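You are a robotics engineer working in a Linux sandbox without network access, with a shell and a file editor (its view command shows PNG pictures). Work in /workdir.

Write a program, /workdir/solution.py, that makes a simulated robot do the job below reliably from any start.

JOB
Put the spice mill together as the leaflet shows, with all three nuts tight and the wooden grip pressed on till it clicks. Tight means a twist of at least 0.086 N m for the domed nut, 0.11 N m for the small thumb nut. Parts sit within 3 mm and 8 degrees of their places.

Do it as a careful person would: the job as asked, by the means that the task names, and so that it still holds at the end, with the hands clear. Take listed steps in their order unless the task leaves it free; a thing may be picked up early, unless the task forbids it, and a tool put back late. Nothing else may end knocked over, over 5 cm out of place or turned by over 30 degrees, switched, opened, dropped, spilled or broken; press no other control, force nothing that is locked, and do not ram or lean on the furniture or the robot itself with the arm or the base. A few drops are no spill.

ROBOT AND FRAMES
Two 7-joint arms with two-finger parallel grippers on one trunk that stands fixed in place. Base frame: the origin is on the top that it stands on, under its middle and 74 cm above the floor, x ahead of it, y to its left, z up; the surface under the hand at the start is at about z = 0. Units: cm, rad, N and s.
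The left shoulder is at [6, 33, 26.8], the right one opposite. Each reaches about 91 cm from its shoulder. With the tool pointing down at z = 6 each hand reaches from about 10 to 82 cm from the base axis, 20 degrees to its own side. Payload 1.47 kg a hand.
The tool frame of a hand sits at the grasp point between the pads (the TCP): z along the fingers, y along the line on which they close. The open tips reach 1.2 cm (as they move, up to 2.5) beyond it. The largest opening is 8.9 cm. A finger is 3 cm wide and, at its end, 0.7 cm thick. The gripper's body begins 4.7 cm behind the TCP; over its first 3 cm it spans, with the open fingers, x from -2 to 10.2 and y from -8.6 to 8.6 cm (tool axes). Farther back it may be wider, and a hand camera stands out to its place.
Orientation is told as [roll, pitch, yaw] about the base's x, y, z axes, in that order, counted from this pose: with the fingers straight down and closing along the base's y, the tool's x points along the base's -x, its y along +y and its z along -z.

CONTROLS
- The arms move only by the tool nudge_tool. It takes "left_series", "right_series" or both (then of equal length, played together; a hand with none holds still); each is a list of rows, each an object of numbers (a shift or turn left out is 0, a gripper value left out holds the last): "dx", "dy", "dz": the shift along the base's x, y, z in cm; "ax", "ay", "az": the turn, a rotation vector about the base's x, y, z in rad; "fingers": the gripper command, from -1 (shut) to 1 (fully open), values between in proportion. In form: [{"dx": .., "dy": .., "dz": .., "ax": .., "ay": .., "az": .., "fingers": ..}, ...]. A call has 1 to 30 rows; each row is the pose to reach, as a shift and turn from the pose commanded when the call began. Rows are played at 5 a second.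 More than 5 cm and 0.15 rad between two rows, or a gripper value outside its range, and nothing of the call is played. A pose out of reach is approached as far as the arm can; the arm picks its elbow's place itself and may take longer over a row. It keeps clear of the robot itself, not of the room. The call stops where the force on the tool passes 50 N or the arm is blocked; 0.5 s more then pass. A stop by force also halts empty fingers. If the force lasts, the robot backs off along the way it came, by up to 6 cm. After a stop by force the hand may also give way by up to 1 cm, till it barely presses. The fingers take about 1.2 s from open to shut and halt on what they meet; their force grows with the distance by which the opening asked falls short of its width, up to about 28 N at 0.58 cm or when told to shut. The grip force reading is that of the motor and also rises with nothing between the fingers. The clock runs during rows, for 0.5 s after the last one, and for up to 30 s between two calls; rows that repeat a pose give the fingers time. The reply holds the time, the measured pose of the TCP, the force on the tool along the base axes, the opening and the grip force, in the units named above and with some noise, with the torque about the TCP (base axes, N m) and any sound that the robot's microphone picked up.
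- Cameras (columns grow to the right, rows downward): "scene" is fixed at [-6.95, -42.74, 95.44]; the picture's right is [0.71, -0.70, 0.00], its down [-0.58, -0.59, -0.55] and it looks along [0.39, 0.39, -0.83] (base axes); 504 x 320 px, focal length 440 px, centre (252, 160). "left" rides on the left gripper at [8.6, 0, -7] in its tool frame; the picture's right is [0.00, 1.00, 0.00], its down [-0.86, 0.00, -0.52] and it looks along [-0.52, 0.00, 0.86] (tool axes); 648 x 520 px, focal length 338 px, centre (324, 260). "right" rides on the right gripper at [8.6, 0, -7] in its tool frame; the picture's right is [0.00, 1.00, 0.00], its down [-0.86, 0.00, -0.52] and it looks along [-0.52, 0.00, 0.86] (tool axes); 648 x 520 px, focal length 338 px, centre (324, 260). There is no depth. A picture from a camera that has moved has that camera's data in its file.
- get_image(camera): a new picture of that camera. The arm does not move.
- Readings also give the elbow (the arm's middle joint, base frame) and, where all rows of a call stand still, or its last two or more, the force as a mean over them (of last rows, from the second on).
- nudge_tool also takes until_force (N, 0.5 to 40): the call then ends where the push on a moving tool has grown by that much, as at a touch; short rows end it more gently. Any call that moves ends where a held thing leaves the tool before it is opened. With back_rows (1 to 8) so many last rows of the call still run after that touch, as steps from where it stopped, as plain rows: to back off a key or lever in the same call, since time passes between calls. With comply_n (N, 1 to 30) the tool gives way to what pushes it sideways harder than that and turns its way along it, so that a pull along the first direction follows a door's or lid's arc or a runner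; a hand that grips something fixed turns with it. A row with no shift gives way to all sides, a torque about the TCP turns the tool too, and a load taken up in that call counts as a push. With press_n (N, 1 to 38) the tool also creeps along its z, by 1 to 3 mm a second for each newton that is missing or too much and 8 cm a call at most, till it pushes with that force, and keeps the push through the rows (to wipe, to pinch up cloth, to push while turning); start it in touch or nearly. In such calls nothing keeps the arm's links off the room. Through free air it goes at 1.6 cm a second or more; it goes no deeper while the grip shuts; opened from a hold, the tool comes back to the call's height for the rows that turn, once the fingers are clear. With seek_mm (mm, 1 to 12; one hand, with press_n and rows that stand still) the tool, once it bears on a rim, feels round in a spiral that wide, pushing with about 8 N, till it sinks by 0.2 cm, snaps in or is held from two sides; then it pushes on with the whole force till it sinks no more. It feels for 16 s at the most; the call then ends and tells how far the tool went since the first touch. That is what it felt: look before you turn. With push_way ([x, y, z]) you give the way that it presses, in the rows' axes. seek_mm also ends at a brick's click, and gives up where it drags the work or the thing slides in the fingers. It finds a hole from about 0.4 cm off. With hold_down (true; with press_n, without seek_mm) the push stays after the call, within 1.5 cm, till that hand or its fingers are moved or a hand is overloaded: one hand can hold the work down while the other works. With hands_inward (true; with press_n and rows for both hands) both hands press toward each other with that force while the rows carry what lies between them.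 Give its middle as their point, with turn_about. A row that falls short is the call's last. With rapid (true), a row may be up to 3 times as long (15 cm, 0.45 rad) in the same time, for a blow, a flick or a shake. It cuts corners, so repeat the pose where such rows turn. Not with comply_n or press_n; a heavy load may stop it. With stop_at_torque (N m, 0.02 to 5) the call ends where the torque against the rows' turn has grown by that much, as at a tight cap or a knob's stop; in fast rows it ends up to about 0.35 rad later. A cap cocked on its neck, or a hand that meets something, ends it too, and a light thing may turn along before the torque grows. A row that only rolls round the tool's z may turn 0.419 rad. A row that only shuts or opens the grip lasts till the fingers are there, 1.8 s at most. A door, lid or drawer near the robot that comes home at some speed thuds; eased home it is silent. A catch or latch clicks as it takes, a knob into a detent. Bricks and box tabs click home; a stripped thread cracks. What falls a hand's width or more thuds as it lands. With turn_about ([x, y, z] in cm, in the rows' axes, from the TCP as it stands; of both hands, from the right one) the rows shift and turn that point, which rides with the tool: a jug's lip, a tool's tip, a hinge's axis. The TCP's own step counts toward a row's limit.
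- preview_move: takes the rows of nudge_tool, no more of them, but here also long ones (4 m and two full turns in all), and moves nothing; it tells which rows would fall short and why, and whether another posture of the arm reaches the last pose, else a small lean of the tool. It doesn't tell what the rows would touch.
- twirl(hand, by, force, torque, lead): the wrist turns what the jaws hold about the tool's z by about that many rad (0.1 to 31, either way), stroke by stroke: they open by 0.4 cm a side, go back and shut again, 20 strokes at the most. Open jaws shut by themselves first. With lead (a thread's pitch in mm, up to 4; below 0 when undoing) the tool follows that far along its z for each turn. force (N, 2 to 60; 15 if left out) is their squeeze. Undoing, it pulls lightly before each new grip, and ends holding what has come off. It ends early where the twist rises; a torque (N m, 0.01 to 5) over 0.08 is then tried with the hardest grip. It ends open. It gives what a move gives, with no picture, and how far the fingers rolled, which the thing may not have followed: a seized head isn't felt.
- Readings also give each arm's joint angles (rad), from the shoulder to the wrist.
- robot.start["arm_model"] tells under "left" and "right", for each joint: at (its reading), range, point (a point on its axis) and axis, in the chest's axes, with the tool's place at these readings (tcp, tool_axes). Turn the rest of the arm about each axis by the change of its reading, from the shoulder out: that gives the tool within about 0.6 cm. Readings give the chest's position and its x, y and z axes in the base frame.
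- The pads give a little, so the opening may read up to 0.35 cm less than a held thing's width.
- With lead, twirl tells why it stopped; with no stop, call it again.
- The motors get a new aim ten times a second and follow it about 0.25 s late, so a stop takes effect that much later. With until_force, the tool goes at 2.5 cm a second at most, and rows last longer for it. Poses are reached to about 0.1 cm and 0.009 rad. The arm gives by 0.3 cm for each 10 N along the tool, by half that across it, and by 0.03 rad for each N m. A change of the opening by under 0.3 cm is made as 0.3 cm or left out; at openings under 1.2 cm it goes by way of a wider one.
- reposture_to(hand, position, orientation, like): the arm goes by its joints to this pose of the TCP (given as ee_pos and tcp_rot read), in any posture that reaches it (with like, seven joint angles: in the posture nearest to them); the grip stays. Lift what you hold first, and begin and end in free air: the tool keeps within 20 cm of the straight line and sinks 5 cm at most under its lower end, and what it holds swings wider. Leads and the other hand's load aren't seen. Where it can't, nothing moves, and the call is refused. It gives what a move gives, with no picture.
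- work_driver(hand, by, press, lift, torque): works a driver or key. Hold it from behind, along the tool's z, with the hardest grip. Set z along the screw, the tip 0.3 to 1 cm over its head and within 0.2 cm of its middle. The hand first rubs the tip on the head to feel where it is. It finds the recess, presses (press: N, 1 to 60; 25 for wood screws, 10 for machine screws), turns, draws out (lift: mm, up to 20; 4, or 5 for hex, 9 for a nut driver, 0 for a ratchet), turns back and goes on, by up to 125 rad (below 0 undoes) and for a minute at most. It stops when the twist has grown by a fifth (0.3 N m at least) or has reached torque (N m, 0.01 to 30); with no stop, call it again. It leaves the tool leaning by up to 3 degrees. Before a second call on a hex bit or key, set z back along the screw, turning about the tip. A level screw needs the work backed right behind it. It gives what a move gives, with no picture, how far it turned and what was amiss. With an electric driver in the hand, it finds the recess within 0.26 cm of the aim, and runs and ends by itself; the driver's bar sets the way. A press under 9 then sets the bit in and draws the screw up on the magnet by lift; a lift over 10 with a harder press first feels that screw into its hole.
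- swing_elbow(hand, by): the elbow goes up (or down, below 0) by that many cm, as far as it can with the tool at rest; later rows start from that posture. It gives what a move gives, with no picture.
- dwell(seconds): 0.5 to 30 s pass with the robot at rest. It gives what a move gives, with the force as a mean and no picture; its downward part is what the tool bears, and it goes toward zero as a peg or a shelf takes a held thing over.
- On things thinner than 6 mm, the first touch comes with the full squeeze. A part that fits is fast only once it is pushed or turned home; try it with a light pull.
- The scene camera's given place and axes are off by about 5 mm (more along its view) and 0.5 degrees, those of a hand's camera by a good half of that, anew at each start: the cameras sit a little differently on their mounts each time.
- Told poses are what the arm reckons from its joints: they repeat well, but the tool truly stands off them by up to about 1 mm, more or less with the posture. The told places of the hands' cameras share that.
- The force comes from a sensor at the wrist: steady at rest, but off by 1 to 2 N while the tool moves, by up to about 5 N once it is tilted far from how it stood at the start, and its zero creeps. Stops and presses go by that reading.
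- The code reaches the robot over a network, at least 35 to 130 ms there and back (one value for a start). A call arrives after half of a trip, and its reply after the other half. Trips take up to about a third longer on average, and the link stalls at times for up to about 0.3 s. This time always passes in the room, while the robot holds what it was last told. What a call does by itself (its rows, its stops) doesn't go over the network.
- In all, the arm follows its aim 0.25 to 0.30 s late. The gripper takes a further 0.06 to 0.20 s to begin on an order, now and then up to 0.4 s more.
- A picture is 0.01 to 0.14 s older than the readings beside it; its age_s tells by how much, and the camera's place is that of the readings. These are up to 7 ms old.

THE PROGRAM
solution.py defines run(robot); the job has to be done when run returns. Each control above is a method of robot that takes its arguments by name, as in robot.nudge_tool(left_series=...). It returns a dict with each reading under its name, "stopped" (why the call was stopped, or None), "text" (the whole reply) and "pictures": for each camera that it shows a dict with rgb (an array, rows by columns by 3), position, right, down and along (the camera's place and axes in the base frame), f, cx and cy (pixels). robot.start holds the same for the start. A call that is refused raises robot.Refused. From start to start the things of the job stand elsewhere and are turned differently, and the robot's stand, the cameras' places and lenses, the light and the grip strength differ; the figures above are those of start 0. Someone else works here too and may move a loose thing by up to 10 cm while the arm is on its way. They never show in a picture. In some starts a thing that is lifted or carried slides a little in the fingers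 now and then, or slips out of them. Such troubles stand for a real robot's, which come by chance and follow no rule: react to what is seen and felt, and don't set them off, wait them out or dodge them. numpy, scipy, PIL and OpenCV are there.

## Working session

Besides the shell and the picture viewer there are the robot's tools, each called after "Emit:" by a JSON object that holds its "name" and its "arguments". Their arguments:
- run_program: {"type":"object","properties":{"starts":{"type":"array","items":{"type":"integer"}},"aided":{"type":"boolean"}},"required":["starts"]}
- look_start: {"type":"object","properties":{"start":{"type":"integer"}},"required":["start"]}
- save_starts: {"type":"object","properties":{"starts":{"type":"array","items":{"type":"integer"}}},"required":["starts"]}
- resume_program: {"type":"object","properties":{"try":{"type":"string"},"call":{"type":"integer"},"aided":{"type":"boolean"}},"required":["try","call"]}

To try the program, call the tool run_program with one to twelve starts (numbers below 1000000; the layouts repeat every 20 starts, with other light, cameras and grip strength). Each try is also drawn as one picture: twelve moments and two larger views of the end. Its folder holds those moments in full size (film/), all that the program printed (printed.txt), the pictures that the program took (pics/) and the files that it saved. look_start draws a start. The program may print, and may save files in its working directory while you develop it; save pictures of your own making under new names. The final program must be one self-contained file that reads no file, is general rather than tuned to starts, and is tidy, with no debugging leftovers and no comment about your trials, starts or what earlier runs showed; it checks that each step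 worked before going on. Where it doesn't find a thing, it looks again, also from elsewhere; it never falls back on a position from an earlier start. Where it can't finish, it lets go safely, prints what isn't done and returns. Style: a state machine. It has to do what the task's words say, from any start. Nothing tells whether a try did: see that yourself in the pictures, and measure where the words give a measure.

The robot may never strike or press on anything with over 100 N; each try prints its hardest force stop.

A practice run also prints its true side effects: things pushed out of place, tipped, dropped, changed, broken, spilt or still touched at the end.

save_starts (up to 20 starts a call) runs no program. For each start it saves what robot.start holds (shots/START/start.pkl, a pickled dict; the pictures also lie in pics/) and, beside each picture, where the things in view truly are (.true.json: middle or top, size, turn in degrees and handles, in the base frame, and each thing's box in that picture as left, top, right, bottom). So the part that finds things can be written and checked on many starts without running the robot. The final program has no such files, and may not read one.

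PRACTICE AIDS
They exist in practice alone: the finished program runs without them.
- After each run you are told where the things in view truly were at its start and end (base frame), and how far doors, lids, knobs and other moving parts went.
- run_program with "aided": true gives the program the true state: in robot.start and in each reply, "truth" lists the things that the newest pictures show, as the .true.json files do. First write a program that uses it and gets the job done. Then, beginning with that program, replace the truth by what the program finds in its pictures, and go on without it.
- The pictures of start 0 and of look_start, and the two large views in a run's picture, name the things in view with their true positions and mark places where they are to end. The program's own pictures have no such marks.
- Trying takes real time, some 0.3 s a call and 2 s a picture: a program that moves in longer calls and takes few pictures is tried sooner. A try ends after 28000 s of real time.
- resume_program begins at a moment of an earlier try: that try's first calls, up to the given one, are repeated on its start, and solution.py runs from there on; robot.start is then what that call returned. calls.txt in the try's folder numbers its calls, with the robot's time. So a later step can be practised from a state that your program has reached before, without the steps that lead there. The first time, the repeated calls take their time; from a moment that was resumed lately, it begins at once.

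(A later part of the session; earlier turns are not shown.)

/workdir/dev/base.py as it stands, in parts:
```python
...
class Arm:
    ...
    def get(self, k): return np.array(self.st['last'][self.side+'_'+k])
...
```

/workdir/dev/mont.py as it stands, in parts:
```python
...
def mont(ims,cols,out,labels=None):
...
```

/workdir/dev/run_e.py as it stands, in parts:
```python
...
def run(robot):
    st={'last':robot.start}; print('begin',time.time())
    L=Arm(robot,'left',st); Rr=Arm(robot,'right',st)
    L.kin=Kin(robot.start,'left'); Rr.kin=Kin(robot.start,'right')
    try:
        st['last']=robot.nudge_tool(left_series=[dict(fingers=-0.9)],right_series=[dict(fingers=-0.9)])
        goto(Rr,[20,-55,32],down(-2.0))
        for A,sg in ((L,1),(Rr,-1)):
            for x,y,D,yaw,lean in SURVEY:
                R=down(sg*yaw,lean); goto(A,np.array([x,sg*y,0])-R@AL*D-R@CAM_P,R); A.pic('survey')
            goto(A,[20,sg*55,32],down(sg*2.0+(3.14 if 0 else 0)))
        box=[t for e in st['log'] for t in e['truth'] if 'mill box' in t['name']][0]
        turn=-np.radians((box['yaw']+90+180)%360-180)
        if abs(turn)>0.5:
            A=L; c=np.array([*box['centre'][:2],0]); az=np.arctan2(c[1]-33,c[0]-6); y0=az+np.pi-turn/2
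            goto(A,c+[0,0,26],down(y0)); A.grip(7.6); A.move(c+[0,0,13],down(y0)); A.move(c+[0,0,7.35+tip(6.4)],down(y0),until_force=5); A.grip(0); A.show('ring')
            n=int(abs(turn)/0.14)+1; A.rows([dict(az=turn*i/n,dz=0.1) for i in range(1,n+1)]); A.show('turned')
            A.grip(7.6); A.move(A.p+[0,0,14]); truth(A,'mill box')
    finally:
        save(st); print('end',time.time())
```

```bash
cd /workdir; for d in runs/018* runs/019* runs/020*; do echo $d; cut -c1-200 $d/printed.txt; done
```

```text
runs/018_start12
begin 1798541271.7701404
goto [-1.05 -0.76  0.03  2.41  0.02  1.49 -2.17] [-0.98 -0.75 -0.02  2.41 -0.01  1.49 -2.13] [ 0.01 -0.02  0.01] 3.2 None
goto [ 0.77 -0.15 -0.01  2.13  0.12  1.27 -2.32] [ 0.75 -0.15  0.01  2.13  0.12  1.27 -2.33] [-0.03  0.01 -0.02] 1.2 None
goto [-0.29 -0.18 -0.06  2.15  0.36  1.44 -2.28] [-0.27 -0.18 -0.07  2.16  0.36  1.44 -2.28] [-0.08  0.05 -0.05] 2.0 None
goto [-1.12 -0.34 -0.1   2.25  0.31  1.65 -2.49] [-1.05 -0.34 -0.15  2.26  0.3   1.65 -2.47] [ 0.07  0.   -0.  ] 2.6 None
goto [ 0.76 -1.07 -0.01  2.67  0.15  1.42 -0.9 ] [ 0.76 -1.07 -0.01  2.67  0.15  1.42 -0.9 ] [-0.02 -0.02  0.02] 3.7 None
goto [ 0.47 -1.29  0.09  2.81 -0.05  1.35  0.47] [ 0.45 -1.29  0.1   2.81 -0.03  1.35  0.45] [-0.04 -0.   -0.01] 2.4 None
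goto [ 0.82 -0.33  0.1   2.33 -0.42  1.55  2.37] [ 0.78 -0.33  0.14  2.33 -0.41  1.54  2.36] [-0.01 -0.04 -0.02] 3.0 None
goto [-1.05 -0.76  0.03  2.41  0.02  1.49 -2.17] [-0.98 -0.75 -0.02  2.4  -0.01  1.49 -2.13] [-0.01  0.02  0.01] 5.9 None
goto [ 0.77 -0.15 -0.01  2.13  0.12  1.27 -2.32] [ 0.73 -0.15  0.02  2.13  0.12  1.27 -2.33] [-0.01 -0.02 -0.01] 2.9 None
goto [-0.29 -0.18 -0.06  2.15  0.36  1.44 -2.28] [-0.29 -0.18 -0.05  2.15  0.36  1.44 -2.28] [-0.07 -0.01 -0.03] 2.2 None
goto [-1.11 -0.34 -0.1   2.26  0.31  1.65 -2.49] [-1.06 -0.34 -0.15  2.26  0.3   1.65 -2.47] [0.06 0.01 0.03] 2.6 None
goto [ 0.76 -1.07 -0.01  2.67  0.15  1.42 -0.9 ] [ 0.76 -1.07 -0.01  2.67  0.15  1.42 -0.9 ] [ 0.09  0.06 -0.03] 2.9 None
goto [ 0.47 -1.29  0.09  2.81 -0.05  1.34  0.47] [ 0.48 -1.29  0.08  2.81 -0.06  1.35  0.48] [-0.03 -0.01  0.04] 3.2 None
goto [ 0.82 -0.33  0.1   2.33 -0.42  1.55  2.37] [ 0.78 -0.33  0.14  2.33 -0.41  1.54  2.36] [0.02 0.02 0.07] 3.0 None
goto [-1.05 -0.76  0.03  2.41  0.02  1.49 -2.17] [-0.98 -0.75 -0.02  2.41 -0.01  1.49 -2.13] [-0.01 -0.02 -0.01] 5.9 None
goto [ 0.95 -0.41 -0.12  2.34 -0.05  1.2   1.4 ] [ 0.9  -0.4  -0.07  2.34 -0.04  1.2   1.38] [-0.02  0.03 -0.02] 4.8 None
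ring t=60.7 [30.46  6.93  9.42] [ 0.01  0.   -2.6 ] F [ 2.  -1.9  0.4] T [-0.36 -0.16 -0.05] w 6.4 27.3
turned t=66.1 [30.37  7.02  9.41] [ 0.   -0.    0.98] F [ 0.1 -0.1 -2.3] T [0.01 0.03 0.  ] w 6.32 25.3
  TRUE spice mill box [30.5, 6.9, 4.8] -77.0 0 [0.0, 9.5] {}
end 1798541350.508494
runs/018_start13
begin 1798541271.9280946
goto [-1.05 -0.76  0.03  2.41  0.02  1.49 -2.17] [-0.98 -0.76 -0.02  2.41 -0.01  1.49 -2.13] [ 0.01  0.05 -0.02] 3.4 None
goto [ 0.77 -0.15 -0.01  2.13  0.12  1.27 -2.32] [ 0.76 -0.15  0.    2.12  0.12  1.27 -2.33] [ 0.08  0.04 -0.01] 2.0 None
goto [-0.29 -0.18 -0.06  2.15  0.36  1.44 -2.28] [-0.28 -0.18 -0.06  2.15  0.36  1.44 -2.28] [ 0.04 -0.06 -0.  ] 2.9 None
goto [-1.12 -0.34 -0.1   2.26  0.31  1.65 -2.49] [-1.05 -0.34 -0.15  2.25  0.3   1.65 -2.47] [ 0.05 -0.05  0.03] 2.5 None
goto [ 0.76 -1.07 -0.01  2.67  0.15  1.42 -0.9 ] [ 0.76 -1.07 -0.01  2.67  0.15  1.42 -0.9 ] [ 0.01 -0.    0.  ] 3.8 None
goto [ 0.47 -1.29  0.09  2.81 -0.05  1.35  0.47] [ 0.48 -1.29  0.08  2.81 -0.06  1.35  0.48] [ 0.06  0.05 -0.05] 2.5 None
goto [ 0.82 -0.33  0.1   2.33 -0.42  1.55  2.37] [ 0.77 -0.33  0.15  2.34 -0.41  1.54  2.35] [0.   0.02 0.01] 3.0 None
goto [-1.05 -0.76  0.03  2.41  0.02  1.49 -2.17] [-0.98 -0.76 -0.02  2.41 -0.01  1.49 -2.13] [0.01 0.03 0.01] 5.9 None
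goto [ 0.77 -0.15 -0.01  2.13  0.12  1.27 -2.32] [ 0.75 -0.15  0.01  2.13  0.12  1.26 -2.32] [ 0.01  0.06 -0.02] 2.9 None
goto [-0.29 -0.18 -0.06  2.15  0.36  1.44 -2.28] [-0.26 -0.18 -0.09  2.15  0.35  1.44 -2.28] [-0.02 -0.05 -0.  ] 2.1 None
goto [-1.12 -0.34 -0.1   2.26  0.31  1.65 -2.49] [-1.05 -0.34 -0.15  2.26  0.3   1.65 -2.47] [ 0.01 -0.04  0.02] 2.5 None
goto [ 0.76 -1.07 -0.01  2.67  0.15  1.42 -0.9 ] [ 0.76 -1.07 -0.01  2.67  0.15  1.42 -0.9 ] [ 0.08  0.01 -0.03] 3.0 None
goto [ 0.47 -1.29  0.09  2.81 -0.05  1.35  0.47] [ 0.48 -1.29  0.08  2.81 -0.06  1.35  0.48] [ 0.01 -0.01 -0.01] 3.3 None
goto [ 0.82 -0.33  0.1   2.33 -0.42  1.55  2.37] [ 0.78 -0.32  0.14  2.33 -0.41  1.54  2.35] [ 0.05 -0.02  0.02] 3.0 None
goto [-1.05 -0.76  0.03  2.41  0.02  1.49 -2.17] [-0.98 -0.75 -0.01  2.4  -0.01  1.49 -2.13] [ 0.03 -0.01  0.04] 5.9 None
goto [ 0.94 -0.19 -0.11  2.15 -0.02  1.18 -0.72] [ 0.91 -0.18 -0.08  2.14 -0.02  1.18 -0.72] [0.04 0.   0.05] 3.1 None
ring t=61.2 [34.68  2.38  9.41] [0.   0.01 1.58] F [-1.1 -0.2  0.3] T [-0.01  0.17 -0.1 ] w 6.36 26.3
turned t=64.0 [34.71  2.35  9.21] [-0.    0.    3.06] F [-0.2 -0.1 -2.4] T [ 0.    0.02 -0.01] w 6.36 27.3
  TRUE spice mill box [34.7, 2.3, 4.8] -101.0 0 [0.0, 9.5] {}
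end 1798541342.0803883
runs/018_start2
begin 1798541272.3434174
goto [-1.05 -0.76  0.03  2.41  0.02  1.49 -2.17] [-0.98 -0.76 -0.02  2.41 -0.01  1.49 -2.14] [-0.03  0.   -0.05] 3.1 None
goto [ 0.77 -0.15 -0.01  2.13  0.12  1.27 -2.32] [ 0.77 -0.15 -0.01  2.13  0.12  1.26 -2.33] [-0.06 -0.05 -0.08] 1.4 None
goto [-0.29 -0.18 -0.06  2.15  0.36  1.44 -2.28] [-0.27 -0.18 -0.07  2.15  0.36  1.44 -2.28] [ 0.   -0.11  0.03] 3.0 None
goto [-1.12 -0.34 -0.1   2.26  0.31  1.65 -2.49] [-1.05 -0.34 -0.15  2.26  0.3   1.65 -2.47] [ 0.08 -0.05 -0.05] 2.7 None
goto [ 0.76 -1.07 -0.01  2.67  0.15  1.42 -0.9 ] [ 0.75 -1.07 -0.01  2.67  0.15  1.42 -0.9 ] [ 0.06  0.07 -0.02] 4.0 None
goto [ 0.47 -1.29  0.09  2.81 -0.05  1.35  0.47] [ 0.45 -1.29  0.1   2.82 -0.04  1.34  0.46] [ 0.04  0.05 -0.04] 2.5 None
goto [ 0.82 -0.33  0.1   2.33 -0.42  1.55  2.37] [ 0.78 -0.33  0.14  2.33 -0.41  1.54  2.35] [0.03 0.04 0.02] 3.2 None
goto [-1.05 -0.76  0.03  2.41  0.02  1.49 -2.17] [-0.98 -0.76 -0.02  2.41 -0.01  1.49 -2.13] [-0.02  0.07  0.  ] 6.0 None
goto [ 0.77 -0.15 -0.01  2.13  0.12  1.27 -2.32] [ 0.74 -0.15  0.02  2.13  0.12  1.27 -2.33] [-0.01  0.03 -0.03] 3.0 None
goto [-0.29 -0.18 -0.06  2.15  0.36  1.44 -2.28] [-0.26 -0.18 -0.09  2.15  0.36  1.44 -2.28] [-0.02 -0.05  0.01] 2.3 None
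goto [-1.12 -0.34 -0.1   2.26  0.31  1.65 -2.49] [-1.06 -0.34 -0.15  2.26  0.3   1.65 -2.47] [ 0.    0.04 -0.05] 2.7 None
goto [ 0.76 -1.07 -0.01  2.67  0.15  1.42 -0.9 ] [ 0.76 -1.07 -0.01  2.67  0.15  1.42 -0.9 ] [ 0.07  0.01 -0.02] 3.1 None
goto [ 0.47 -1.29  0.09  2.81 -0.05  1.35  0.47] [ 0.48 -1.29  0.08  2.81 -0.06  1.35  0.48] [-0.01  0.04  0.01] 3.3 None
goto [ 0.82 -0.33  0.1   2.33 -0.42  1.55  2.37] [ 0.78 -0.33  0.14  2.33 -0.41  1.54  2.36] [0.07 0.03 0.03] 3.1 None
goto [-1.05 -0.76  0.03  2.41  0.02  1.49 -2.17] [-0.98 -0.75 -0.02  2.4  -0.01  1.49 -2.13] [ 0.03  0.02 -0.01] 6.2 None
end 1798541323.6638012
runs/019*
runs/020*cut: 'runs/019*/printed.txt': No such file or directory
cut: 'runs/020*/printed.txt': No such file or directory
```

```bash
cd /workdir
cat dev/base.py dev/exp.py dev/run_e.py | sed "s/^    print('goto'.*//; s/if abs(turn)>0.5/if 0/; s/; print('end',time.time())//; s/; print('begin',time.time())//" > solution.py; python3 -c "import ast;ast.parse(open('solution.py').read())"
```

```text
(no output)
```

Emit:
{"name": "run_program", "arguments": {"starts": [0,1,3,4,5,6,7,8,9,10,11,14], "aided": true}}

```text
start 0: the program ran to its end; ended at 46 s after 28 calls; force stops 0; side effects: none; picture: runs/019_start0/film.png
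truly, at the start (base frame, cm): spice mill box middle [38.5, 3.7, 4.8], turned -88.0 degrees; spice drawer middle [25.6, 20.5, 2.4], turned -90.0 degrees; mill spindle middle [41.5, 19.3, 7.4], turned -90.0 degrees; cone burr middle [43.4, 24.7, 1.8], turned 61.0 degrees; ring burr middle [43.9, 38.1, 1.6], turned 84.0 degrees; red hopper middle [28.0, 32.0, 3.3], turned 0.0 degrees; hopper cover middle [33.4, -34.5, 1.9], turned 5.0 degrees; spacer collar middle [27.6, -20.4, 1.3], turned 171.0 degrees; iron crank middle [45.0, -28.3, 2.0], turned -2.0 degrees; crank washer middle [22.5, -15.0, 2.0], turned -90.0 degrees; small thumb nut middle [22.5, -25.8, 1.8], turned -90.0 degrees; small thumb nut middle [26.2, -29.9, 1.8], turned 74.0 degrees; domed nut middle [47.4, -16.2, 1.6], turned -80.0 degrees; wooden crank grip middle [44.2, -35.5, 1.3], turned -98.0 degrees; spice mill leaflet middle [58.4, 9.3, 13.3], turned -91.0 degrees; burr board middle [32.5, 26.5, 1.9], turned -90.0 degrees
truly, at the end (base frame, cm): spice mill box middle [38.5, 3.7, 4.8], turned -88.0 degrees; spice drawer middle [25.6, 20.5, 2.4], turned -90.0 degrees; mill spindle middle [41.5, 19.3, 7.4], turned -90.0 degrees; cone burr middle [43.4, 24.7, 1.8], turned 61.0 degrees; ring burr middle [43.9, 38.1, 1.6], turned 84.0 degrees; red hopper middle [28.0, 32.0, 3.3], turned 0.0 degrees; iron crank middle [45.0, -28.3, 2.0], turned -2.0 degrees; domed nut middle [47.4, -16.2, 1.6], turned -80.0 degrees; wooden crank grip middle [44.2, -35.5, 1.3], turned -98.0 degrees; burr board middle [32.5, 26.5, 1.9], turned -90.0 degrees

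start 1: the program ran to its end; ended at 52 s after 28 calls; force stops 0; side effects: none; picture: runs/019_start1/film.png
truly, at the start (base frame, cm): spice mill box middle [38.3, 11.4, 4.8], turned -100.0 degrees; spice drawer middle [25.6, 30.5, 2.4], turned -90.0 degrees; mill spindle middle [41.5, 29.3, 7.4], turned -90.0 degrees; cone burr middle [45.3, 33.0, 1.8], turned -178.0 degrees; ring burr middle [42.5, 46.2, 1.8], turned 88.0 degrees; red hopper middle [28.0, 42.0, 3.3], turned 0.0 degrees; hopper cover middle [35.4, -13.8, 2.1], turned -176.0 degrees; spacer collar middle [33.0, -2.3, 1.3], turned 94.0 degrees; iron crank middle [46.3, -4.0, 2.1], turned -170.0 degrees; crank washer middle [22.5, -5.0, 2.0], turned -90.0 degrees; small thumb nut middle [25.6, -14.8, 1.8], turned 22.0 degrees; small thumb nut middle [8.1, -20.8, 1.0], turned 69.0 degrees; domed nut middle [37.5, -24.7, 1.5], turned 10.0 degrees; wooden crank grip middle [45.4, -17.1, 2.1], turned -20.0 degrees; spice mill leaflet middle [58.0, 21.0, 13.3], turned -90.0 degrees; crank board middle [32.5, -12.5, 1.3], turned -90.0 degrees
truly, at the end (base frame, cm): spice mill box middle [38.3, 11.4, 4.8], turned -100.0 degrees; spice drawer middle [25.6, 30.5, 2.4], turned -90.0 degrees; mill spindle middle [41.5, 29.3, 7.4], turned -90.0 degrees; cone burr middle [45.3, 33.0, 1.8], turned -178.0 degrees; ring burr middle [42.5, 46.2, 1.8], turned 88.0 degrees; red hopper middle [28.0, 42.0, 3.3], turned 0.0 degrees; iron crank middle [46.3, -4.0, 2.1], turned -170.0 degrees; small thumb nut middle [25.6, -14.8, 1.8], turned 22.0 degrees; small thumb nut middle [8.1, -20.8, 1.0], turned 69.0 degrees; burr board middle [32.5, 36.5, 1.9], turned -90.0 degrees

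start 3: the program ran to its end; ended at 50 s after 28 calls; force stops 0; side effects: none; picture: runs/019_start3/film.png
truly, at the start (base frame, cm): spice mill box middle [35.5, 11.9, 4.8], turned -96.0 degrees; spice drawer middle [25.6, 30.5, 2.4], turned -90.0 degrees; mill spindle middle [41.5, 29.3, 7.4], turned -90.0 degrees; cone burr middle [43.1, 33.6, 1.8], turned -166.0 degrees; ring burr middle [41.5, 43.5, 1.8], turned -90.0 degrees; red hopper middle [28.0, 42.0, 3.3], turned 0.0 degrees; hopper cover middle [30.4, -15.2, 2.1], turned -16.0 degrees; spacer collar middle [47.3, -16.4, 1.0], turned -121.0 degrees; iron crank middle [42.6, -8.5, 2.0], turned -18.0 degrees; crank washer middle [22.5, -5.0, 2.0], turned -90.0 degrees; small thumb nut middle [20.9, -15.8, 1.8], turned 130.0 degrees; small thumb nut middle [21.2, -29.8, 1.0], turned -121.0 degrees; domed nut middle [36.4, -0.4, 1.5], turned 71.0 degrees; wooden crank grip middle [40.2, -25.4, 1.3], turned -152.0 degrees; spice mill leaflet middle [58.0, 21.0, 13.3], turned -90.0 degrees; burr board middle [32.5, 36.5, 1.9], turned -90.0 degrees
truly, at the end (base frame, cm): spice mill box middle [35.5, 11.9, 4.8], turned -96.0 degrees; spice drawer middle [25.6, 30.5, 2.4], turned -90.0 degrees; mill spindle middle [41.5, 29.3, 7.4], turned -90.0 degrees; cone burr middle [43.1, 33.6, 1.8], turned -166.0 degrees; ring burr middle [41.5, 43.5, 1.8], turned -90.0 degrees; red hopper middle [28.0, 42.0, 3.3], turned 0.0 degrees; domed nut middle [36.4, -0.4, 1.5], turned 71.0 degrees; burr board middle [32.5, 36.5, 1.9], turned -90.0 degrees

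start 4: the program ran to its end; ended at 48 s after 28 calls; force stops 0; side effects: none; picture: runs/019_start4/film.png
truly, at the start (base frame, cm): spice mill box middle [36.1, 7.2, 4.8], turned -91.0 degrees; spice drawer middle [25.6, 25.5, 2.4], turned -90.0 degrees; mill spindle middle [41.5, 24.3, 7.4], turned -90.0 degrees; cone burr middle [38.2, 29.7, 1.8], turned -63.0 degrees; ring burr middle [42.9, 39.1, 1.8], turned -135.0 degrees; red hopper middle [28.0, 37.0, 3.3], turned 0.0 degrees; hopper cover middle [29.2, -20.6, 2.1], turned 96.0 degrees; spacer collar middle [36.9, -12.0, 1.3], turned 2.0 degrees; iron crank middle [45.3, -20.4, 2.0], turned 17.0 degrees; crank washer middle [22.5, -10.0, 2.0], turned -90.0 degrees; small thumb nut middle [20.2, -20.5, 1.8], turned -90.0 degrees; small thumb nut middle [26.0, -34.2, 1.0], turned 163.0 degrees; domed nut middle [47.8, -12.2, 1.5], turned 36.0 degrees; wooden crank grip middle [45.8, -29.6, 1.6], turned -89.0 degrees; spice mill leaflet middle [58.0, 16.0, 13.3], turned -90.0 degrees; crank board middle [32.5, -17.5, 1.3], turned -90.0 degrees
truly, at the end (base frame, cm): spice mill box middle [36.1, 7.2, 4.8], turned -91.0 degrees; spice drawer middle [25.6, 25.5, 2.4], turned -90.0 degrees; mill spindle middle [41.5, 24.3, 7.4], turned -90.0 degrees; cone burr middle [38.2, 29.7, 1.8], turned -63.0 degrees; ring burr middle [42.9, 39.1, 1.8], turned -135.0 degrees; red hopper middle [28.0, 37.0, 3.3], turned 0.0 degrees; small thumb nut middle [26.0, -34.2, 1.0], turned 163.0 degrees; burr board middle [32.5, 31.5, 1.9], turned -90.0 degrees

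start 5: the program ran to its end; ended at 45 s after 28 calls; force stops 0; side effects: none; picture: runs/019_start5/film.png
truly, at the start (base frame, cm): spice mill box middle [39.8, 2.2, 4.8], turned -91.0 degrees; spice drawer middle [25.6, 20.5, 2.4], turned -90.0 degrees; mill spindle middle [41.5, 19.3, 7.4], turned -90.0 degrees; cone burr middle [42.7, 14.6, 1.5], turned 152.0 degrees; ring burr middle [43.4, 31.7, 1.8], turned -26.0 degrees; red hopper middle [28.0, 32.0, 3.3], turned 0.0 degrees; hopper cover middle [34.2, -30.3, 2.1], turned -147.0 degrees; spacer collar middle [32.8, -21.0, 1.3], turned 51.0 degrees; iron crank middle [47.5, -19.9, 1.6], turned 88.0 degrees; small thumb nut middle [9.3, -22.9, 1.0], turned -125.0 degrees; small thumb nut middle [16.9, -33.7, 1.0], turned -145.0 degrees; domed nut middle [28.2, -15.3, 1.9], turned -161.0 degrees; wooden crank grip middle [42.3, -20.6, 2.1], turned -92.0 degrees; crank board middle [32.5, -22.5, 1.3], turned -90.0 degrees; spice mill leaflet middle [58.0, 11.0, 13.3], turned -90.0 degrees; burr board middle [32.5, 26.5, 1.9], turned -90.0 degrees
truly, at the end (base frame, cm): spice mill box middle [39.8, 2.2, 4.8], turned -91.0 degrees; spice drawer middle [25.6, 20.5, 2.4], turned -90.0 degrees; mill spindle middle [41.5, 19.3, 7.4], turned -90.0 degrees; cone burr middle [42.7, 14.6, 1.5], turned 152.0 degrees; ring burr middle [43.4, 31.7, 1.8], turned -26.0 degrees; red hopper middle [28.0, 32.0, 3.3], turned 0.0 degrees; burr board middle [32.5, 26.5, 1.9], turned -90.0 degrees

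start 6: the program ran to its end; ended at 51 s after 28 calls; force stops 0; side effects: none; picture: runs/019_start6/film.png
truly, at the start (base frame, cm): spice mill box middle [37.9, 13.8, 4.8], turned -88.0 degrees; spice drawer middle [25.6, 30.5, 2.4], turned -90.0 degrees; mill spindle middle [41.5, 29.3, 7.4], turned -90.0 degrees; cone burr middle [44.0, 35.7, 1.8], turned 35.0 degrees; ring burr middle [43.3, 43.1, 1.8], turned -90.0 degrees; red hopper middle [28.0, 42.0, 3.3], turned 0.0 degrees; hopper cover middle [31.3, -2.9, 2.1], turned -5.0 degrees; spacer collar middle [44.0, -15.3, 1.3], turned 0.0 degrees; iron crank middle [44.8, -21.6, 2.0], turned -29.0 degrees; crank washer middle [22.5, -5.0, 2.0], turned -90.0 degrees; small thumb nut middle [19.1, -14.6, 1.8], turned -88.0 degrees; small thumb nut middle [31.1, -30.5, 1.0], turned 142.0 degrees; domed nut middle [22.5, -10.5, 1.9], turned -90.0 degrees; wooden crank grip middle [41.9, -2.0, 2.1], turned 144.0 degrees; crank board middle [32.5, -12.5, 1.3], turned -90.0 degrees; burr board middle [32.5, 36.5, 1.9], turned -90.0 degrees
truly, at the end (base frame, cm): spice mill box middle [37.9, 13.8, 4.8], turned -88.0 degrees; spice drawer middle [25.6, 30.5, 2.4], turned -90.0 degrees; mill spindle middle [41.5, 29.3, 7.4], turned -90.0 degrees; cone burr middle [44.0, 35.7, 1.8], turned 35.0 degrees; ring burr middle [43.3, 43.1, 1.8], turned -90.0 degrees; red hopper middle [28.0, 42.0, 3.3], turned 0.0 degrees; hopper cover middle [31.3, -2.9, 2.1], turned -5.0 degrees; wooden crank grip middle [41.9, -2.0, 2.1], turned 144.0 degrees; burr board middle [32.5, 36.5, 1.9], turned -90.0 degrees

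start 7: the program ran to its end; ended at 49 s after 28 calls; force stops 0; side effects: none; picture: runs/019_start7/film.png
truly, at the start (base frame, cm): spice mill box middle [35.4, 2.7, 4.8], turned -90.0 degrees; spice drawer middle [33.3, 19.4, 2.4], turned 24.0 degrees; mill spindle middle [41.5, 19.3, 7.4], turned -90.0 degrees; cone burr middle [41.5, 26.5, 1.8], turned -90.0 degrees; ring burr middle [41.5, 33.5, 1.8], turned -90.0 degrees; red hopper middle [28.0, 32.0, 3.3], turned 0.0 degrees; hopper cover middle [33.0, -28.0, 2.1], turned -90.0 degrees; spacer collar middle [47.2, -31.9, 1.0], turned -77.0 degrees; iron crank middle [43.5, -15.7, 2.8], turned 41.0 degrees; crank washer middle [22.5, -15.0, 2.0], turned -90.0 degrees; small thumb nut middle [11.8, -23.1, 1.0], turned -141.0 degrees; small thumb nut middle [26.7, -38.7, 1.0], turned -79.0 degrees; domed nut middle [24.7, -20.7, 1.9], turned -55.0 degrees; wooden crank grip middle [42.5, -27.0, 2.1], turned 112.0 degrees; spice mill leaflet middle [58.0, 11.0, 13.3], turned -90.0 degrees; burr board middle [32.5, 26.5, 1.9], turned -90.0 degrees
truly, at the end (base frame, cm): spice mill box middle [35.4, 2.7, 4.8], turned -90.0 degrees; spice drawer middle [33.3, 19.4, 2.4], turned 24.0 degrees; mill spindle middle [41.5, 19.3, 7.4], turned -90.0 degrees; cone burr middle [41.5, 26.5, 1.8], turned -90.0 degrees; ring burr middle [41.5, 33.5, 1.8], turned -90.0 degrees; red hopper middle [28.0, 32.0, 3.3], turned 0.0 degrees; hopper cover middle [33.0, -28.0, 2.1], turned -90.0 degrees; spacer collar middle [47.2, -31.9, 1.0], turned -77.0 degrees; iron crank middle [43.5, -15.7, 2.8], turned 41.0 degrees; crank washer middle [22.5, -15.0, 2.0], turned -90.0 degrees; small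 thumb nut middle [11.8, -23.1, 1.0], turned -141.0 degrees; small thumb nut middle [26.7, -38.7, 1.0], turned -79.0 degrees; domed nut middle [24.7, -20.7, 1.9], turned -55.0 degrees; wooden crank grip middle [42.5, -27.0, 2.1], turned 112.0 degrees; burr board middle [32.5, 26.5, 1.9], turned -90.0 degrees

start 8: the program ran to its end; ended at 47 s after 28 calls; force stops 0; side effects: none; picture: runs/019_start8/film.png
truly, at the start (base frame, cm): spice mill box middle [32.1, 0.1, 4.8], turned -91.0 degrees; spice drawer middle [20.6, 20.5, 2.4], turned -90.0 degrees; mill spindle middle [36.5, 19.3, 7.4], turned -90.0 degrees; cone burr middle [38.7, 25.9, 1.8], turned 33.0 degrees; ring burr middle [36.5, 33.5, 1.8], turned -90.0 degrees; red hopper middle [23.0, 32.0, 3.3], turned 0.0 degrees; hopper cover middle [29.7, -31.4, 2.1], turned 14.0 degrees; spacer collar middle [38.9, -13.7, 1.3], turned -51.0 degrees; iron crank middle [35.8, -20.5, 2.0], turned -169.0 degrees; crank washer middle [17.5, -15.0, 2.0], turned -90.0 degrees; small thumb nut middle [13.7, -22.0, 1.8], turned -176.0 degrees; small thumb nut middle [16.0, -27.2, 1.8], turned -79.0 degrees; domed nut middle [17.5, -20.5, 1.9], turned -90.0 degrees; wooden crank grip middle [23.8, -22.8, 2.1], turned -33.0 degrees; spice mill leaflet middle [53.0, 11.0, 13.3], turned -90.0 degrees; burr board middle [27.5, 26.5, 1.9], turned -90.0 degrees
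truly, at the end (base frame, cm): spice mill box middle [32.1, 0.1, 4.8], turned -91.0 degrees; spice drawer middle [20.6, 20.5, 2.4], turned -90.0 degrees; mill spindle middle [36.5, 19.3, 7.4], turned -90.0 degrees; cone burr middle [38.7, 25.9, 1.8], turned 33.0 degrees; ring burr middle [36.5, 33.5, 1.8], turned -90.0 degrees; red hopper middle [23.0, 32.0, 3.3], turned 0.0 degrees; hopper cover middle [29.7, -31.4, 2.1], turned 14.0 degrees; spacer collar middle [38.9, -13.7, 1.3], turned -51.0 degrees; iron crank middle [35.8, -20.5, 2.0], turned -169.0 degrees; crank washer middle [17.5, -15.0, 2.0], turned -90.0 degrees; domed nut middle [17.5, -20.5, 1.9], turned -90.0 degrees; wooden crank grip middle [23.8, -22.8, 2.1], turned -33.0 degrees; burr board middle [27.5, 26.5, 1.9], turned -90.0 degrees

start 9: the program ran to its end; ended at 49 s after 28 calls; force stops 0; side effects: none; picture: runs/019_start9/film.png
truly, at the start (base frame, cm): spice mill box middle [36.6, -5.0, 4.8], turned -86.0 degrees; spice drawer middle [25.6, 15.5, 2.4], turned -90.0 degrees; mill spindle middle [41.5, 14.3, 7.4], turned -90.0 degrees; cone burr middle [38.0, 13.3, 1.8], turned -7.0 degrees; ring burr middle [45.0, 32.6, 1.7], turned 7.0 degrees; red hopper middle [35.5, 30.6, 3.3], turned -88.0 degrees; hopper cover middle [31.9, -27.9, 2.1], turned -4.0 degrees; spacer collar middle [37.0, -17.5, 1.3], turned -68.0 degrees; iron crank middle [44.2, -40.2, 1.8], turned -109.0 degrees; crank washer middle [22.5, -20.0, 2.0], turned -90.0 degrees; small thumb nut middle [16.6, -26.1, 1.0], turned 146.0 degrees; small thumb nut middle [22.5, -43.9, 1.0], turned -4.0 degrees; domed nut middle [43.4, -30.3, 1.9], turned -70.0 degrees; wooden crank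 grip middle [37.1, -40.8, 1.3], turned -39.0 degrees; spice mill leaflet middle [58.5, 5.0, 13.3], turned -90.0 degrees; crank board middle [32.5, -27.5, 1.3], turned -90.0 degrees
truly, at the end (base frame, cm): spice mill box middle [36.6, -5.0, 4.8], turned -86.0 degrees; spice drawer middle [25.6, 15.5, 2.4], turned -90.0 degrees; mill spindle middle [41.5, 14.3, 7.4], turned -90.0 degrees; cone burr middle [38.0, 13.3, 1.8], turned -7.0 degrees; ring burr middle [45.0, 32.6, 1.7], turned 7.0 degrees; red hopper middle [35.5, 30.6, 3.3], turned -88.0 degrees; hopper cover middle [31.9, -27.9, 2.1], turned -4.0 degrees; spacer collar middle [37.0, -17.5, 1.3], turned -68.0 degrees; iron crank middle [44.2, -40.2, 1.8], turned -109.0 degrees; crank washer middle [22.5, -20.0, 2.0], turned -90.0 degrees; small thumb nut middle [16.6, -26.1, 1.0], turned 146.0 degrees; small thumb nut middle [22.5, -43.9, 1.0], turned -4.0 degrees; domed nut middle [43.4, -30.3, 1.9], turned -70.0 degrees; wooden crank grip middle [37.1, -40.8, 1.3], turned -39.0 degrees; crank board middle [32.5, -27.5, 1.3], turned -90.0 degrees

start 10: the program ran to its end; ended at 48 s after 28 calls; force stops 0; side effects: none; picture: runs/019_start10/film.png
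truly, at the start (base frame, cm): spice mill box middle [31.0, 2.6, 4.8], turned -85.0 degrees; spice drawer middle [20.6, 20.5, 2.4], turned -90.0 degrees; mill spindle middle [36.5, 19.3, 7.4], turned -90.0 degrees; cone burr middle [39.4, 23.6, 1.8], turned 146.0 degrees; ring burr middle [36.5, 33.5, 1.8], turned -90.0 degrees; red hopper middle [23.0, 32.0, 3.3], turned 0.0 degrees; hopper cover middle [27.2, -24.6, 2.1], turned 11.0 degrees; spacer collar middle [31.0, -11.7, 1.3], turned 26.0 degrees; iron crank middle [38.7, -16.8, 2.8], turned -5.0 degrees; crank washer middle [17.5, -15.0, 2.0], turned -90.0 degrees; small thumb nut middle [16.0, -22.4, 1.8], turned -137.0 degrees; small thumb nut middle [20.2, -37.8, 1.0], turned -23.0 degrees; domed nut middle [42.8, -28.1, 1.5], turned 72.0 degrees; wooden crank grip middle [39.0, -8.0, 1.3], turned 35.0 degrees; spice mill leaflet middle [53.0, 11.0, 13.3], turned -90.0 degrees; crank board middle [27.5, -22.5, 1.3], turned -90.0 degrees
truly, at the end (base frame, cm): spice mill box middle [31.0, 2.6, 4.8], turned -85.0 degrees; spice drawer middle [20.6, 20.5, 2.4], turned -90.0 degrees; mill spindle middle [36.5, 19.3, 7.4], turned -90.0 degrees; cone burr middle [39.4, 23.6, 1.8], turned 146.0 degrees; ring burr middle [36.5, 33.5, 1.8], turned -90.0 degrees; red hopper middle [23.0, 32.0, 3.3], turned 0.0 degrees; hopper cover middle [27.2, -24.6, 2.1], turned 11.0 degrees; spacer collar middle [31.0, -11.7, 1.3], turned 26.0 degrees; iron crank middle [38.7, -16.8, 2.8], turned -5.0 degrees; crank washer middle [17.5, -15.0, 2.0], turned -90.0 degrees; domed nut middle [42.8, -28.1, 1.5], turned 72.0 degrees; wooden crank grip middle [39.0, -8.0, 1.3], turned 35.0 degrees; burr board middle [27.5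, 26.5, 1.9], turned -90.0 degrees

start 11: the program ran to its end; ended at 47 s after 28 calls; force stops 0; side effects: none; picture: runs/019_start11/film.png
truly, at the start (base frame, cm): spice mill box middle [34.3, 9.1, 4.8], turned -89.0 degrees; spice drawer middle [20.6, 25.5, 2.4], turned -90.0 degrees; mill spindle middle [36.5, 24.3, 7.4], turned -90.0 degrees; cone burr middle [32.1, 22.1, 1.8], turned -3.0 degrees; ring burr middle [36.1, 33.9, 1.8], turned -50.0 degrees; red hopper middle [23.0, 37.0, 3.3], turned 0.0 degrees; hopper cover middle [28.0, -23.0, 2.1], turned -90.0 degrees; spacer collar middle [42.0, -11.1, 1.1], turned 73.0 degrees; iron crank middle [34.5, -12.1, 2.7], turned -134.0 degrees; crank washer middle [17.5, -10.0, 2.0], turned -90.0 degrees; small thumb nut middle [17.5, -20.8, 1.8], turned -90.0 degrees; small thumb nut middle [1.4, -21.1, 1.0], turned -135.0 degrees; domed nut middle [24.4, -12.0, 1.9], turned -149.0 degrees; wooden crank grip middle [35.4, -23.7, 2.1], turned 8.0 degrees; crank board middle [27.5, -17.5, 1.3], turned -90.0 degrees; spice mill leaflet middle [53.0, 16.0, 13.3], turned -90.0 degrees
truly, at the end (base frame, cm): spice mill box middle [34.3, 9.1, 4.8], turned -89.0 degrees; spice drawer middle [20.6, 25.5, 2.4], turned -90.0 degrees; mill spindle middle [36.5, 24.3, 7.4], turned -90.0 degrees; cone burr middle [32.1, 22.1, 1.8], turned -3.0 degrees; ring burr middle [36.1, 33.9, 1.8], turned -50.0 degrees; red hopper middle [23.0, 37.0, 3.3], turned 0.0 degrees; small thumb nut middle [1.4, -21.1, 1.0], turned -135.0 degrees; wooden crank grip middle [35.4, -23.7, 2.1], turned 8.0 degrees; burr board middle [27.5, 31.5, 1.9], turned -90.0 degrees

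start 14: the program ran to its end; ended at 50 s after 28 calls; force stops 0; side effects: none; picture: runs/019_start14/film.png
truly, at the start (base frame, cm): spice mill box middle [36.0, 2.7, 4.8], turned -86.0 degrees; spice drawer middle [25.6, 20.5, 2.4], turned -90.0 degrees; mill spindle middle [41.5, 19.3, 7.4], turned -90.0 degrees; cone burr middle [36.4, 18.2, 1.8], turned 45.0 degrees; ring burr middle [41.5, 33.5, 1.8], turned -90.0 degrees; red hopper middle [28.0, 32.0, 3.3], turned 0.0 degrees; hopper cover middle [33.0, -28.0, 2.1], turned -90.0 degrees; spacer collar middle [33.9, -11.0, 1.1], turned -74.0 degrees; iron crank middle [40.6, -19.5, 2.0], turned -25.0 degrees; crank washer middle [22.5, -15.0, 2.0], turned -90.0 degrees; small thumb nut middle [14.5, -23.6, 1.0], turned 135.0 degrees; small thumb nut middle [17.8, -38.4, 1.0], turned 73.0 degrees; domed nut middle [31.7, -20.8, 1.9], turned -138.0 degrees; wooden crank grip middle [39.1, -37.5, 1.3], turned -104.0 degrees; spice mill leaflet middle [58.1, 11.5, 13.3], turned -90.0 degrees; burr board middle [32.5, 26.5, 1.9], turned -90.0 degrees
truly, at the end (base frame, cm): spice mill box middle [36.0, 2.7, 4.8], turned -86.0 degrees; spice drawer middle [25.6, 20.5, 2.4], turned -90.0 degrees; mill spindle middle [41.5, 19.3, 7.4], turned -90.0 degrees; cone burr middle [36.4, 18.2, 1.8], turned 45.0 degrees; ring burr middle [41.5, 33.5, 1.8], turned -90.0 degrees; red hopper middle [28.0, 32.0, 3.3], turned 0.0 degrees; burr board middle [32.5, 26.5, 1.9], turned -90.0 degrees
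```

Emit:
{"name": "run_program", "arguments": {"starts": [15,16,17,18,19], "aided": true}}

```text
start 15: the program ran to its end; ended at 50 s after 28 calls; force stops 0; side effects: none; picture: runs/020_start15/film.png
truly, at the start (base frame, cm): spice mill box middle [38.5, 11.7, 4.8], turned -79.0 degrees; spice drawer middle [25.6, 30.5, 2.4], turned -90.0 degrees; mill spindle middle [41.5, 29.3, 7.4], turned -90.0 degrees; cone burr middle [34.7, 29.6, 1.8], turned 34.0 degrees; ring burr middle [41.7, 46.7, 1.8], turned 94.0 degrees; red hopper middle [28.0, 42.0, 3.3], turned 0.0 degrees; hopper cover middle [38.7, -23.8, 2.1], turned 59.0 degrees; spacer collar middle [32.3, -10.9, 1.3], turned -160.0 degrees; iron crank middle [41.3, -7.9, 2.4], turned -2.0 degrees; crank washer middle [22.5, -5.0, 2.0], turned -90.0 degrees; small thumb nut middle [10.6, -14.3, 1.0], turned -32.0 degrees; small thumb nut middle [26.9, -17.2, 1.8], turned 58.0 degrees; domed nut middle [47.5, -17.2, 1.5], turned 162.0 degrees; wooden crank grip middle [27.7, -6.7, 2.1], turned -110.0 degrees; spice mill leaflet middle [58.7, 19.5, 13.3], turned -90.0 degrees; burr board middle [32.5, 36.5, 1.9], turned -90.0 degrees
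truly, at the end (base frame, cm): spice mill box middle [38.5, 11.7, 4.8], turned -79.0 degrees; spice drawer middle [25.6, 30.5, 2.4], turned -90.0 degrees; mill spindle middle [41.5, 29.3, 7.4], turned -90.0 degrees; cone burr middle [34.7, 29.6, 1.8], turned 34.0 degrees; ring burr middle [41.7, 46.7, 1.8], turned 94.0 degrees; red hopper middle [28.0, 42.0, 3.3], turned 0.0 degrees; hopper cover middle [38.7, -23.8, 2.1], turned 59.0 degrees; spacer collar middle [32.3, -10.9, 1.3], turned -160.0 degrees; iron crank middle [41.3, -7.9, 2.4], turned -2.0 degrees; crank washer middle [22.5, -5.0, 2.0], turned -90.0 degrees; small thumb nut middle [10.6, -14.3, 1.0], turned -32.0 degrees; small thumb nut middle [26.9, -17.2, 1.8], turned 58.0 degrees; domed nut middle [47.5, -17.2, 1.5], turned 162.0 degrees; wooden crank grip middle [27.7, -6.7, 2.1], turned -110.0 degrees; burr board middle [32.5, 36.5, 1.9], turned -90.0 degrees

start 16: the program ran to its end; ended at 49 s after 28 calls; force stops 0; side effects: none; picture: runs/020_start16/film.png
truly, at the start (base frame, cm): spice mill box middle [32.0, 7.0, 4.8], turned -88.0 degrees; spice drawer middle [20.6, 25.5, 2.4], turned -90.0 degrees; mill spindle middle [36.5, 24.3, 7.4], turned -90.0 degrees; cone burr middle [31.6, 26.4, 1.8], turned 17.0 degrees; ring burr middle [37.9, 34.1, 1.8], turned -78.0 degrees; red hopper middle [23.0, 37.0, 3.3], turned 0.0 degrees; hopper cover middle [28.0, -23.0, 2.1], turned -90.0 degrees; spacer collar middle [33.1, -14.4, 1.3], turned 51.0 degrees; iron crank middle [32.7, -5.6, 1.8], turned -169.0 degrees; crank washer middle [17.5, -10.0, 2.0], turned -90.0 degrees; small thumb nut middle [20.9, -20.8, 1.8], turned -120.0 degrees; domed nut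 middle [23.1, -14.5, 1.9], turned -64.0 degrees; wooden crank grip middle [40.0, -28.0, 2.1], turned -121.0 degrees; spice mill leaflet middle [53.0, 16.0, 13.3], turned -89.0 degrees; crank board middle [27.5, -17.5, 1.3], turned -90.0 degrees; burr board middle [27.5, 31.5, 1.9], turned -90.0 degrees
truly, at the end (base frame, cm): spice mill box middle [32.0, 7.0, 4.8], turned -88.0 degrees; spice drawer middle [20.6, 25.5, 2.4], turned -90.0 degrees; mill spindle middle [36.5, 24.3, 7.4], turned -90.0 degrees; cone burr middle [31.6, 26.4, 1.8], turned 17.0 degrees; ring burr middle [37.9, 34.1, 1.8], turned -78.0 degrees; red hopper middle [23.0, 37.0, 3.3], turned 0.0 degrees; small thumb nut middle [20.7, -35.2, 1.0], turned -125.0 degrees; burr board middle [27.5, 31.5, 1.9], turned -90.0 degrees

start 17: the program ran to its end; ended at 48 s after 28 calls; force stops 0; side effects: none; picture: runs/020_start17/film.png
truly, at the start (base frame, cm): spice mill box middle [39.1, 0.5, 4.8], turned -83.0 degrees; spice drawer middle [25.6, 20.5, 2.4], turned -90.0 degrees; mill spindle middle [41.5, 19.3, 7.4], turned -90.0 degrees; cone burr middle [41.0, 23.8, 1.8], turned 8.0 degrees; ring burr middle [35.9, 15.6, 1.8], turned 96.0 degrees; red hopper middle [38.7, 35.4, 3.3], turned -171.0 degrees; hopper cover middle [33.1, -23.2, 2.1], turned -17.0 degrees; spacer collar middle [43.0, -34.0, 1.1], turned -176.0 degrees; iron crank middle [41.0, -13.0, 2.0], turned 8.0 degrees; crank washer middle [22.5, -15.0, 2.0], turned -90.0 degrees; small thumb nut middle [30.9, -32.0, 1.8], turned -159.0 degrees; domed nut middle [22.5, -20.5, 1.9], turned -90.0 degrees; wooden crank grip middle [45.0, -18.6, 2.1], turned -109.0 degrees; crank board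 middle [32.5, -22.5, 1.3], turned -90.0 degrees; spice mill leaflet middle [58.4, 12.0, 13.3], turned -90.0 degrees; burr board middle [32.5, 26.5, 1.9], turned -90.0 degrees
truly, at the end (base frame, cm): spice mill box middle [39.1, 0.5, 4.8], turned -83.0 degrees; spice drawer middle [25.6, 20.5, 2.4], turned -90.0 degrees; mill spindle middle [41.5, 19.3, 7.4], turned -90.0 degrees; cone burr middle [41.0, 23.8, 1.8], turned 8.0 degrees; ring burr middle [35.9, 15.6, 1.8], turned 96.0 degrees; red hopper middle [38.7, 35.4, 3.3], turned -171.0 degrees; hopper cover middle [33.1, -23.2, 2.1], turned -17.0 degrees; spacer collar middle [43.0, -34.0, 1.1], turned -176.0 degrees; iron crank middle [41.0, -13.0, 2.0], turned 8.0 degrees; crank washer middle [22.5, -15.0, 2.0], turned -90.0 degrees; small thumb nut middle [30.9, -32.0, 1.8], turned -159.0 degrees; domed nut middle [22.5, -20.5, 1.9], turned -90.0 degrees; wooden crank grip middle [45.0, -18.6, 2.1], turned -109.0 degrees; burr board middle [32.5, 26.5, 1.9], turned -90.0 degrees

start 18: the program ran to its end; ended at 49 s after 28 calls; force stops 0; side effects: none; picture: runs/020_start18/film.png
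truly, at the start (base frame, cm): spice mill box middle [37.0, -18.2, 4.8], turned -91.0 degrees; spice drawer middle [25.6, 0.5, 2.4], turned -90.0 degrees; mill spindle middle [41.5, -0.7, 7.4], turned -90.0 degrees; cone burr middle [34.3, -5.3, 1.5], turned 91.0 degrees; ring burr middle [41.4, 15.9, 1.8], turned 68.0 degrees; red hopper middle [28.0, 12.0, 3.3], turned 0.0 degrees; hopper cover middle [27.7, -45.4, 2.1], turned 149.0 degrees; spacer collar middle [46.9, -53.2, 1.0], turned -149.0 degrees; iron crank middle [33.2, -31.8, 2.0], turned 166.0 degrees; crank washer middle [22.5, -35.0, 2.0], turned -90.0 degrees; small thumb nut middle [11.9, -44.6, 1.0], turned 56.0 degrees; small thumb nut middle [7.7, -54.3, 1.0], turned 122.0 degrees; domed nut middle [41.9, -51.4, 1.9], turned 49.0 degrees; wooden crank grip middle [37.9, -39.4, 2.1], turned 82.0 degrees; spice mill leaflet middle [58.0, -9.0, 13.3], turned -90.0 degrees; burr board middle [32.5, 6.5, 1.9], turned -90.0 degrees
truly, at the end (base frame, cm): spice mill box middle [37.0, -18.2, 4.8], turned -91.0 degrees; spice drawer middle [25.6, 0.5, 2.4], turned -90.0 degrees; mill spindle middle [41.5, -0.7, 7.4], turned -90.0 degrees; cone burr middle [34.3, -5.3, 1.5], turned 91.0 degrees; ring burr middle [41.4, 15.9, 1.8], turned 68.0 degrees; red hopper middle [28.0, 12.0, 3.3], turned 0.0 degrees; hopper cover middle [27.7, -45.4, 2.1], turned 149.0 degrees; spacer collar middle [46.9, -53.2, 1.0], turned -149.0 degrees; iron crank middle [33.2, -31.8, 2.0], turned 166.0 degrees; crank washer middle [22.5, -35.0, 2.0], turned -90.0 degrees; small thumb nut middle [11.9, -44.6, 1.0], turned 56.0 degrees; small thumb nut middle [7.7, -54.3, 1.0], turned 122.0 degrees; domed nut middle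 [41.9, -51.4, 1.9], turned 49.0 degrees; crank board middle [32.5, -42.5, 1.3], turned -90.0 degrees

start 19: the program ran to its end; ended at 51 s after 28 calls; force stops 0; side effects: none; picture: runs/020_start19/film.png
truly, at the start (base frame, cm): spice mill box middle [33.7, 4.7, 4.8], turned -86.0 degrees; spice drawer middle [20.6, 25.5, 2.4], turned -90.0 degrees; mill spindle middle [36.5, 24.3, 7.4], turned -90.0 degrees; cone burr middle [33.3, 28.3, 1.8], turned -53.0 degrees; ring burr middle [37.7, 39.0, 1.8], turned 175.0 degrees; red hopper middle [23.0, 37.0, 3.3], turned 0.0 degrees; hopper cover middle [29.9, -19.1, 2.1], turned 87.0 degrees; spacer collar middle [32.1, -27.9, 1.3], turned 3.0 degrees; iron crank middle [43.0, -19.0, 1.8], turned -46.0 degrees; crank washer middle [17.5, -10.0, 2.0], turned -90.0 degrees; small thumb nut middle [12.7, -16.3, 1.0], turned 56.0 degrees; small thumb nut middle [8.8, -21.1, 1.0], turned -160.0 degrees; domed nut middle [17.5, -15.5, 1.9], turned -90.0 degrees; wooden crank grip middle [22.6, -13.5, 2.1], turned -123.0 degrees; spice mill leaflet middle [53.4, 12.2, 13.3], turned -91.0 degrees; crank board middle [27.5, -17.5, 1.3], turned -90.0 degrees
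truly, at the end (base frame, cm): spice mill box middle [33.7, 4.7, 4.8], turned -86.0 degrees; spice drawer middle [20.6, 25.5, 2.4], turned -90.0 degrees; mill spindle middle [36.5, 24.3, 7.4], turned -90.0 degrees; cone burr middle [33.3, 28.3, 1.8], turned -53.0 degrees; ring burr middle [37.7, 39.0, 1.8], turned 175.0 degrees; red hopper middle [23.0, 37.0, 3.3], turned 0.0 degrees; hopper cover middle [29.9, -19.1, 2.1], turned 87.0 degrees; spacer collar middle [32.1, -27.9, 1.3], turned 3.0 degrees; iron crank middle [43.0, -19.0, 1.8], turned -46.0 degrees; crank washer middle [17.5, -10.0, 2.0], turned -90.0 degrees; small thumb nut middle [12.7, -16.3, 1.0], turned 56.0 degrees; small thumb nut middle [8.8, -21.1, 1.0], turned -160.0 degrees; domed nut middle [17.5, -15.5, 1.9], turned -90.0 degrees; wooden crank grip middle [22.6, -13.5, 2.1], turned -123.0 degrees; burr board middle [27.5, 31.5, 1.9], turned -90.0 degrees
```

```bash
cd /workdir
cat > dev/data.py <<'EOF'
import pickle,glob,numpy as np
def survey(s):
    f=[f for r in ('018','019','020') for f in glob.glob(f'/workdir/runs/{r}_start{s}/log.pkl')][0]
    log=[e for e in pickle.load(open(f,'rb')) if e['tag']=='survey']
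    truth=[]
    for e in log:
        for t in e['truth']:
            if not any(o['name']==t['name'] and np.allclose(o['centre'],t['centre'],atol=0.3) for o in truth): truth.append(t)
    return log,truth
EOF
python3 - <<'EOF'
import sys; sys.path.insert(0,'dev')
from data import *; from mont import *
log,tr=survey(11)
mont([cv2.resize(e['pic']['rgb'][:,:,::-1],None,fx=.7,fy=.7,interpolation=cv2.INTER_AREA) for e in log],4,'m1.png',[e['pic'].get('age_s') for e in log])
for s in (2,16,17):
    print(s,[(t['centre'],t['tilt']) for t in survey(s)[1] if 'thumb' in t['name']])
EOF
```

```text
2 [([24.8, -26.0, 1.0], 0), ([16.7, -15.2, 1.0], 0)]
16 [([20.9, -20.8, 1.8], 0), ([20.7, -35.2, 1.0], 0)]
17 [([30.9, -32.0, 1.8], 0), ([7.8, -21.2, 1.0], 0)]
```

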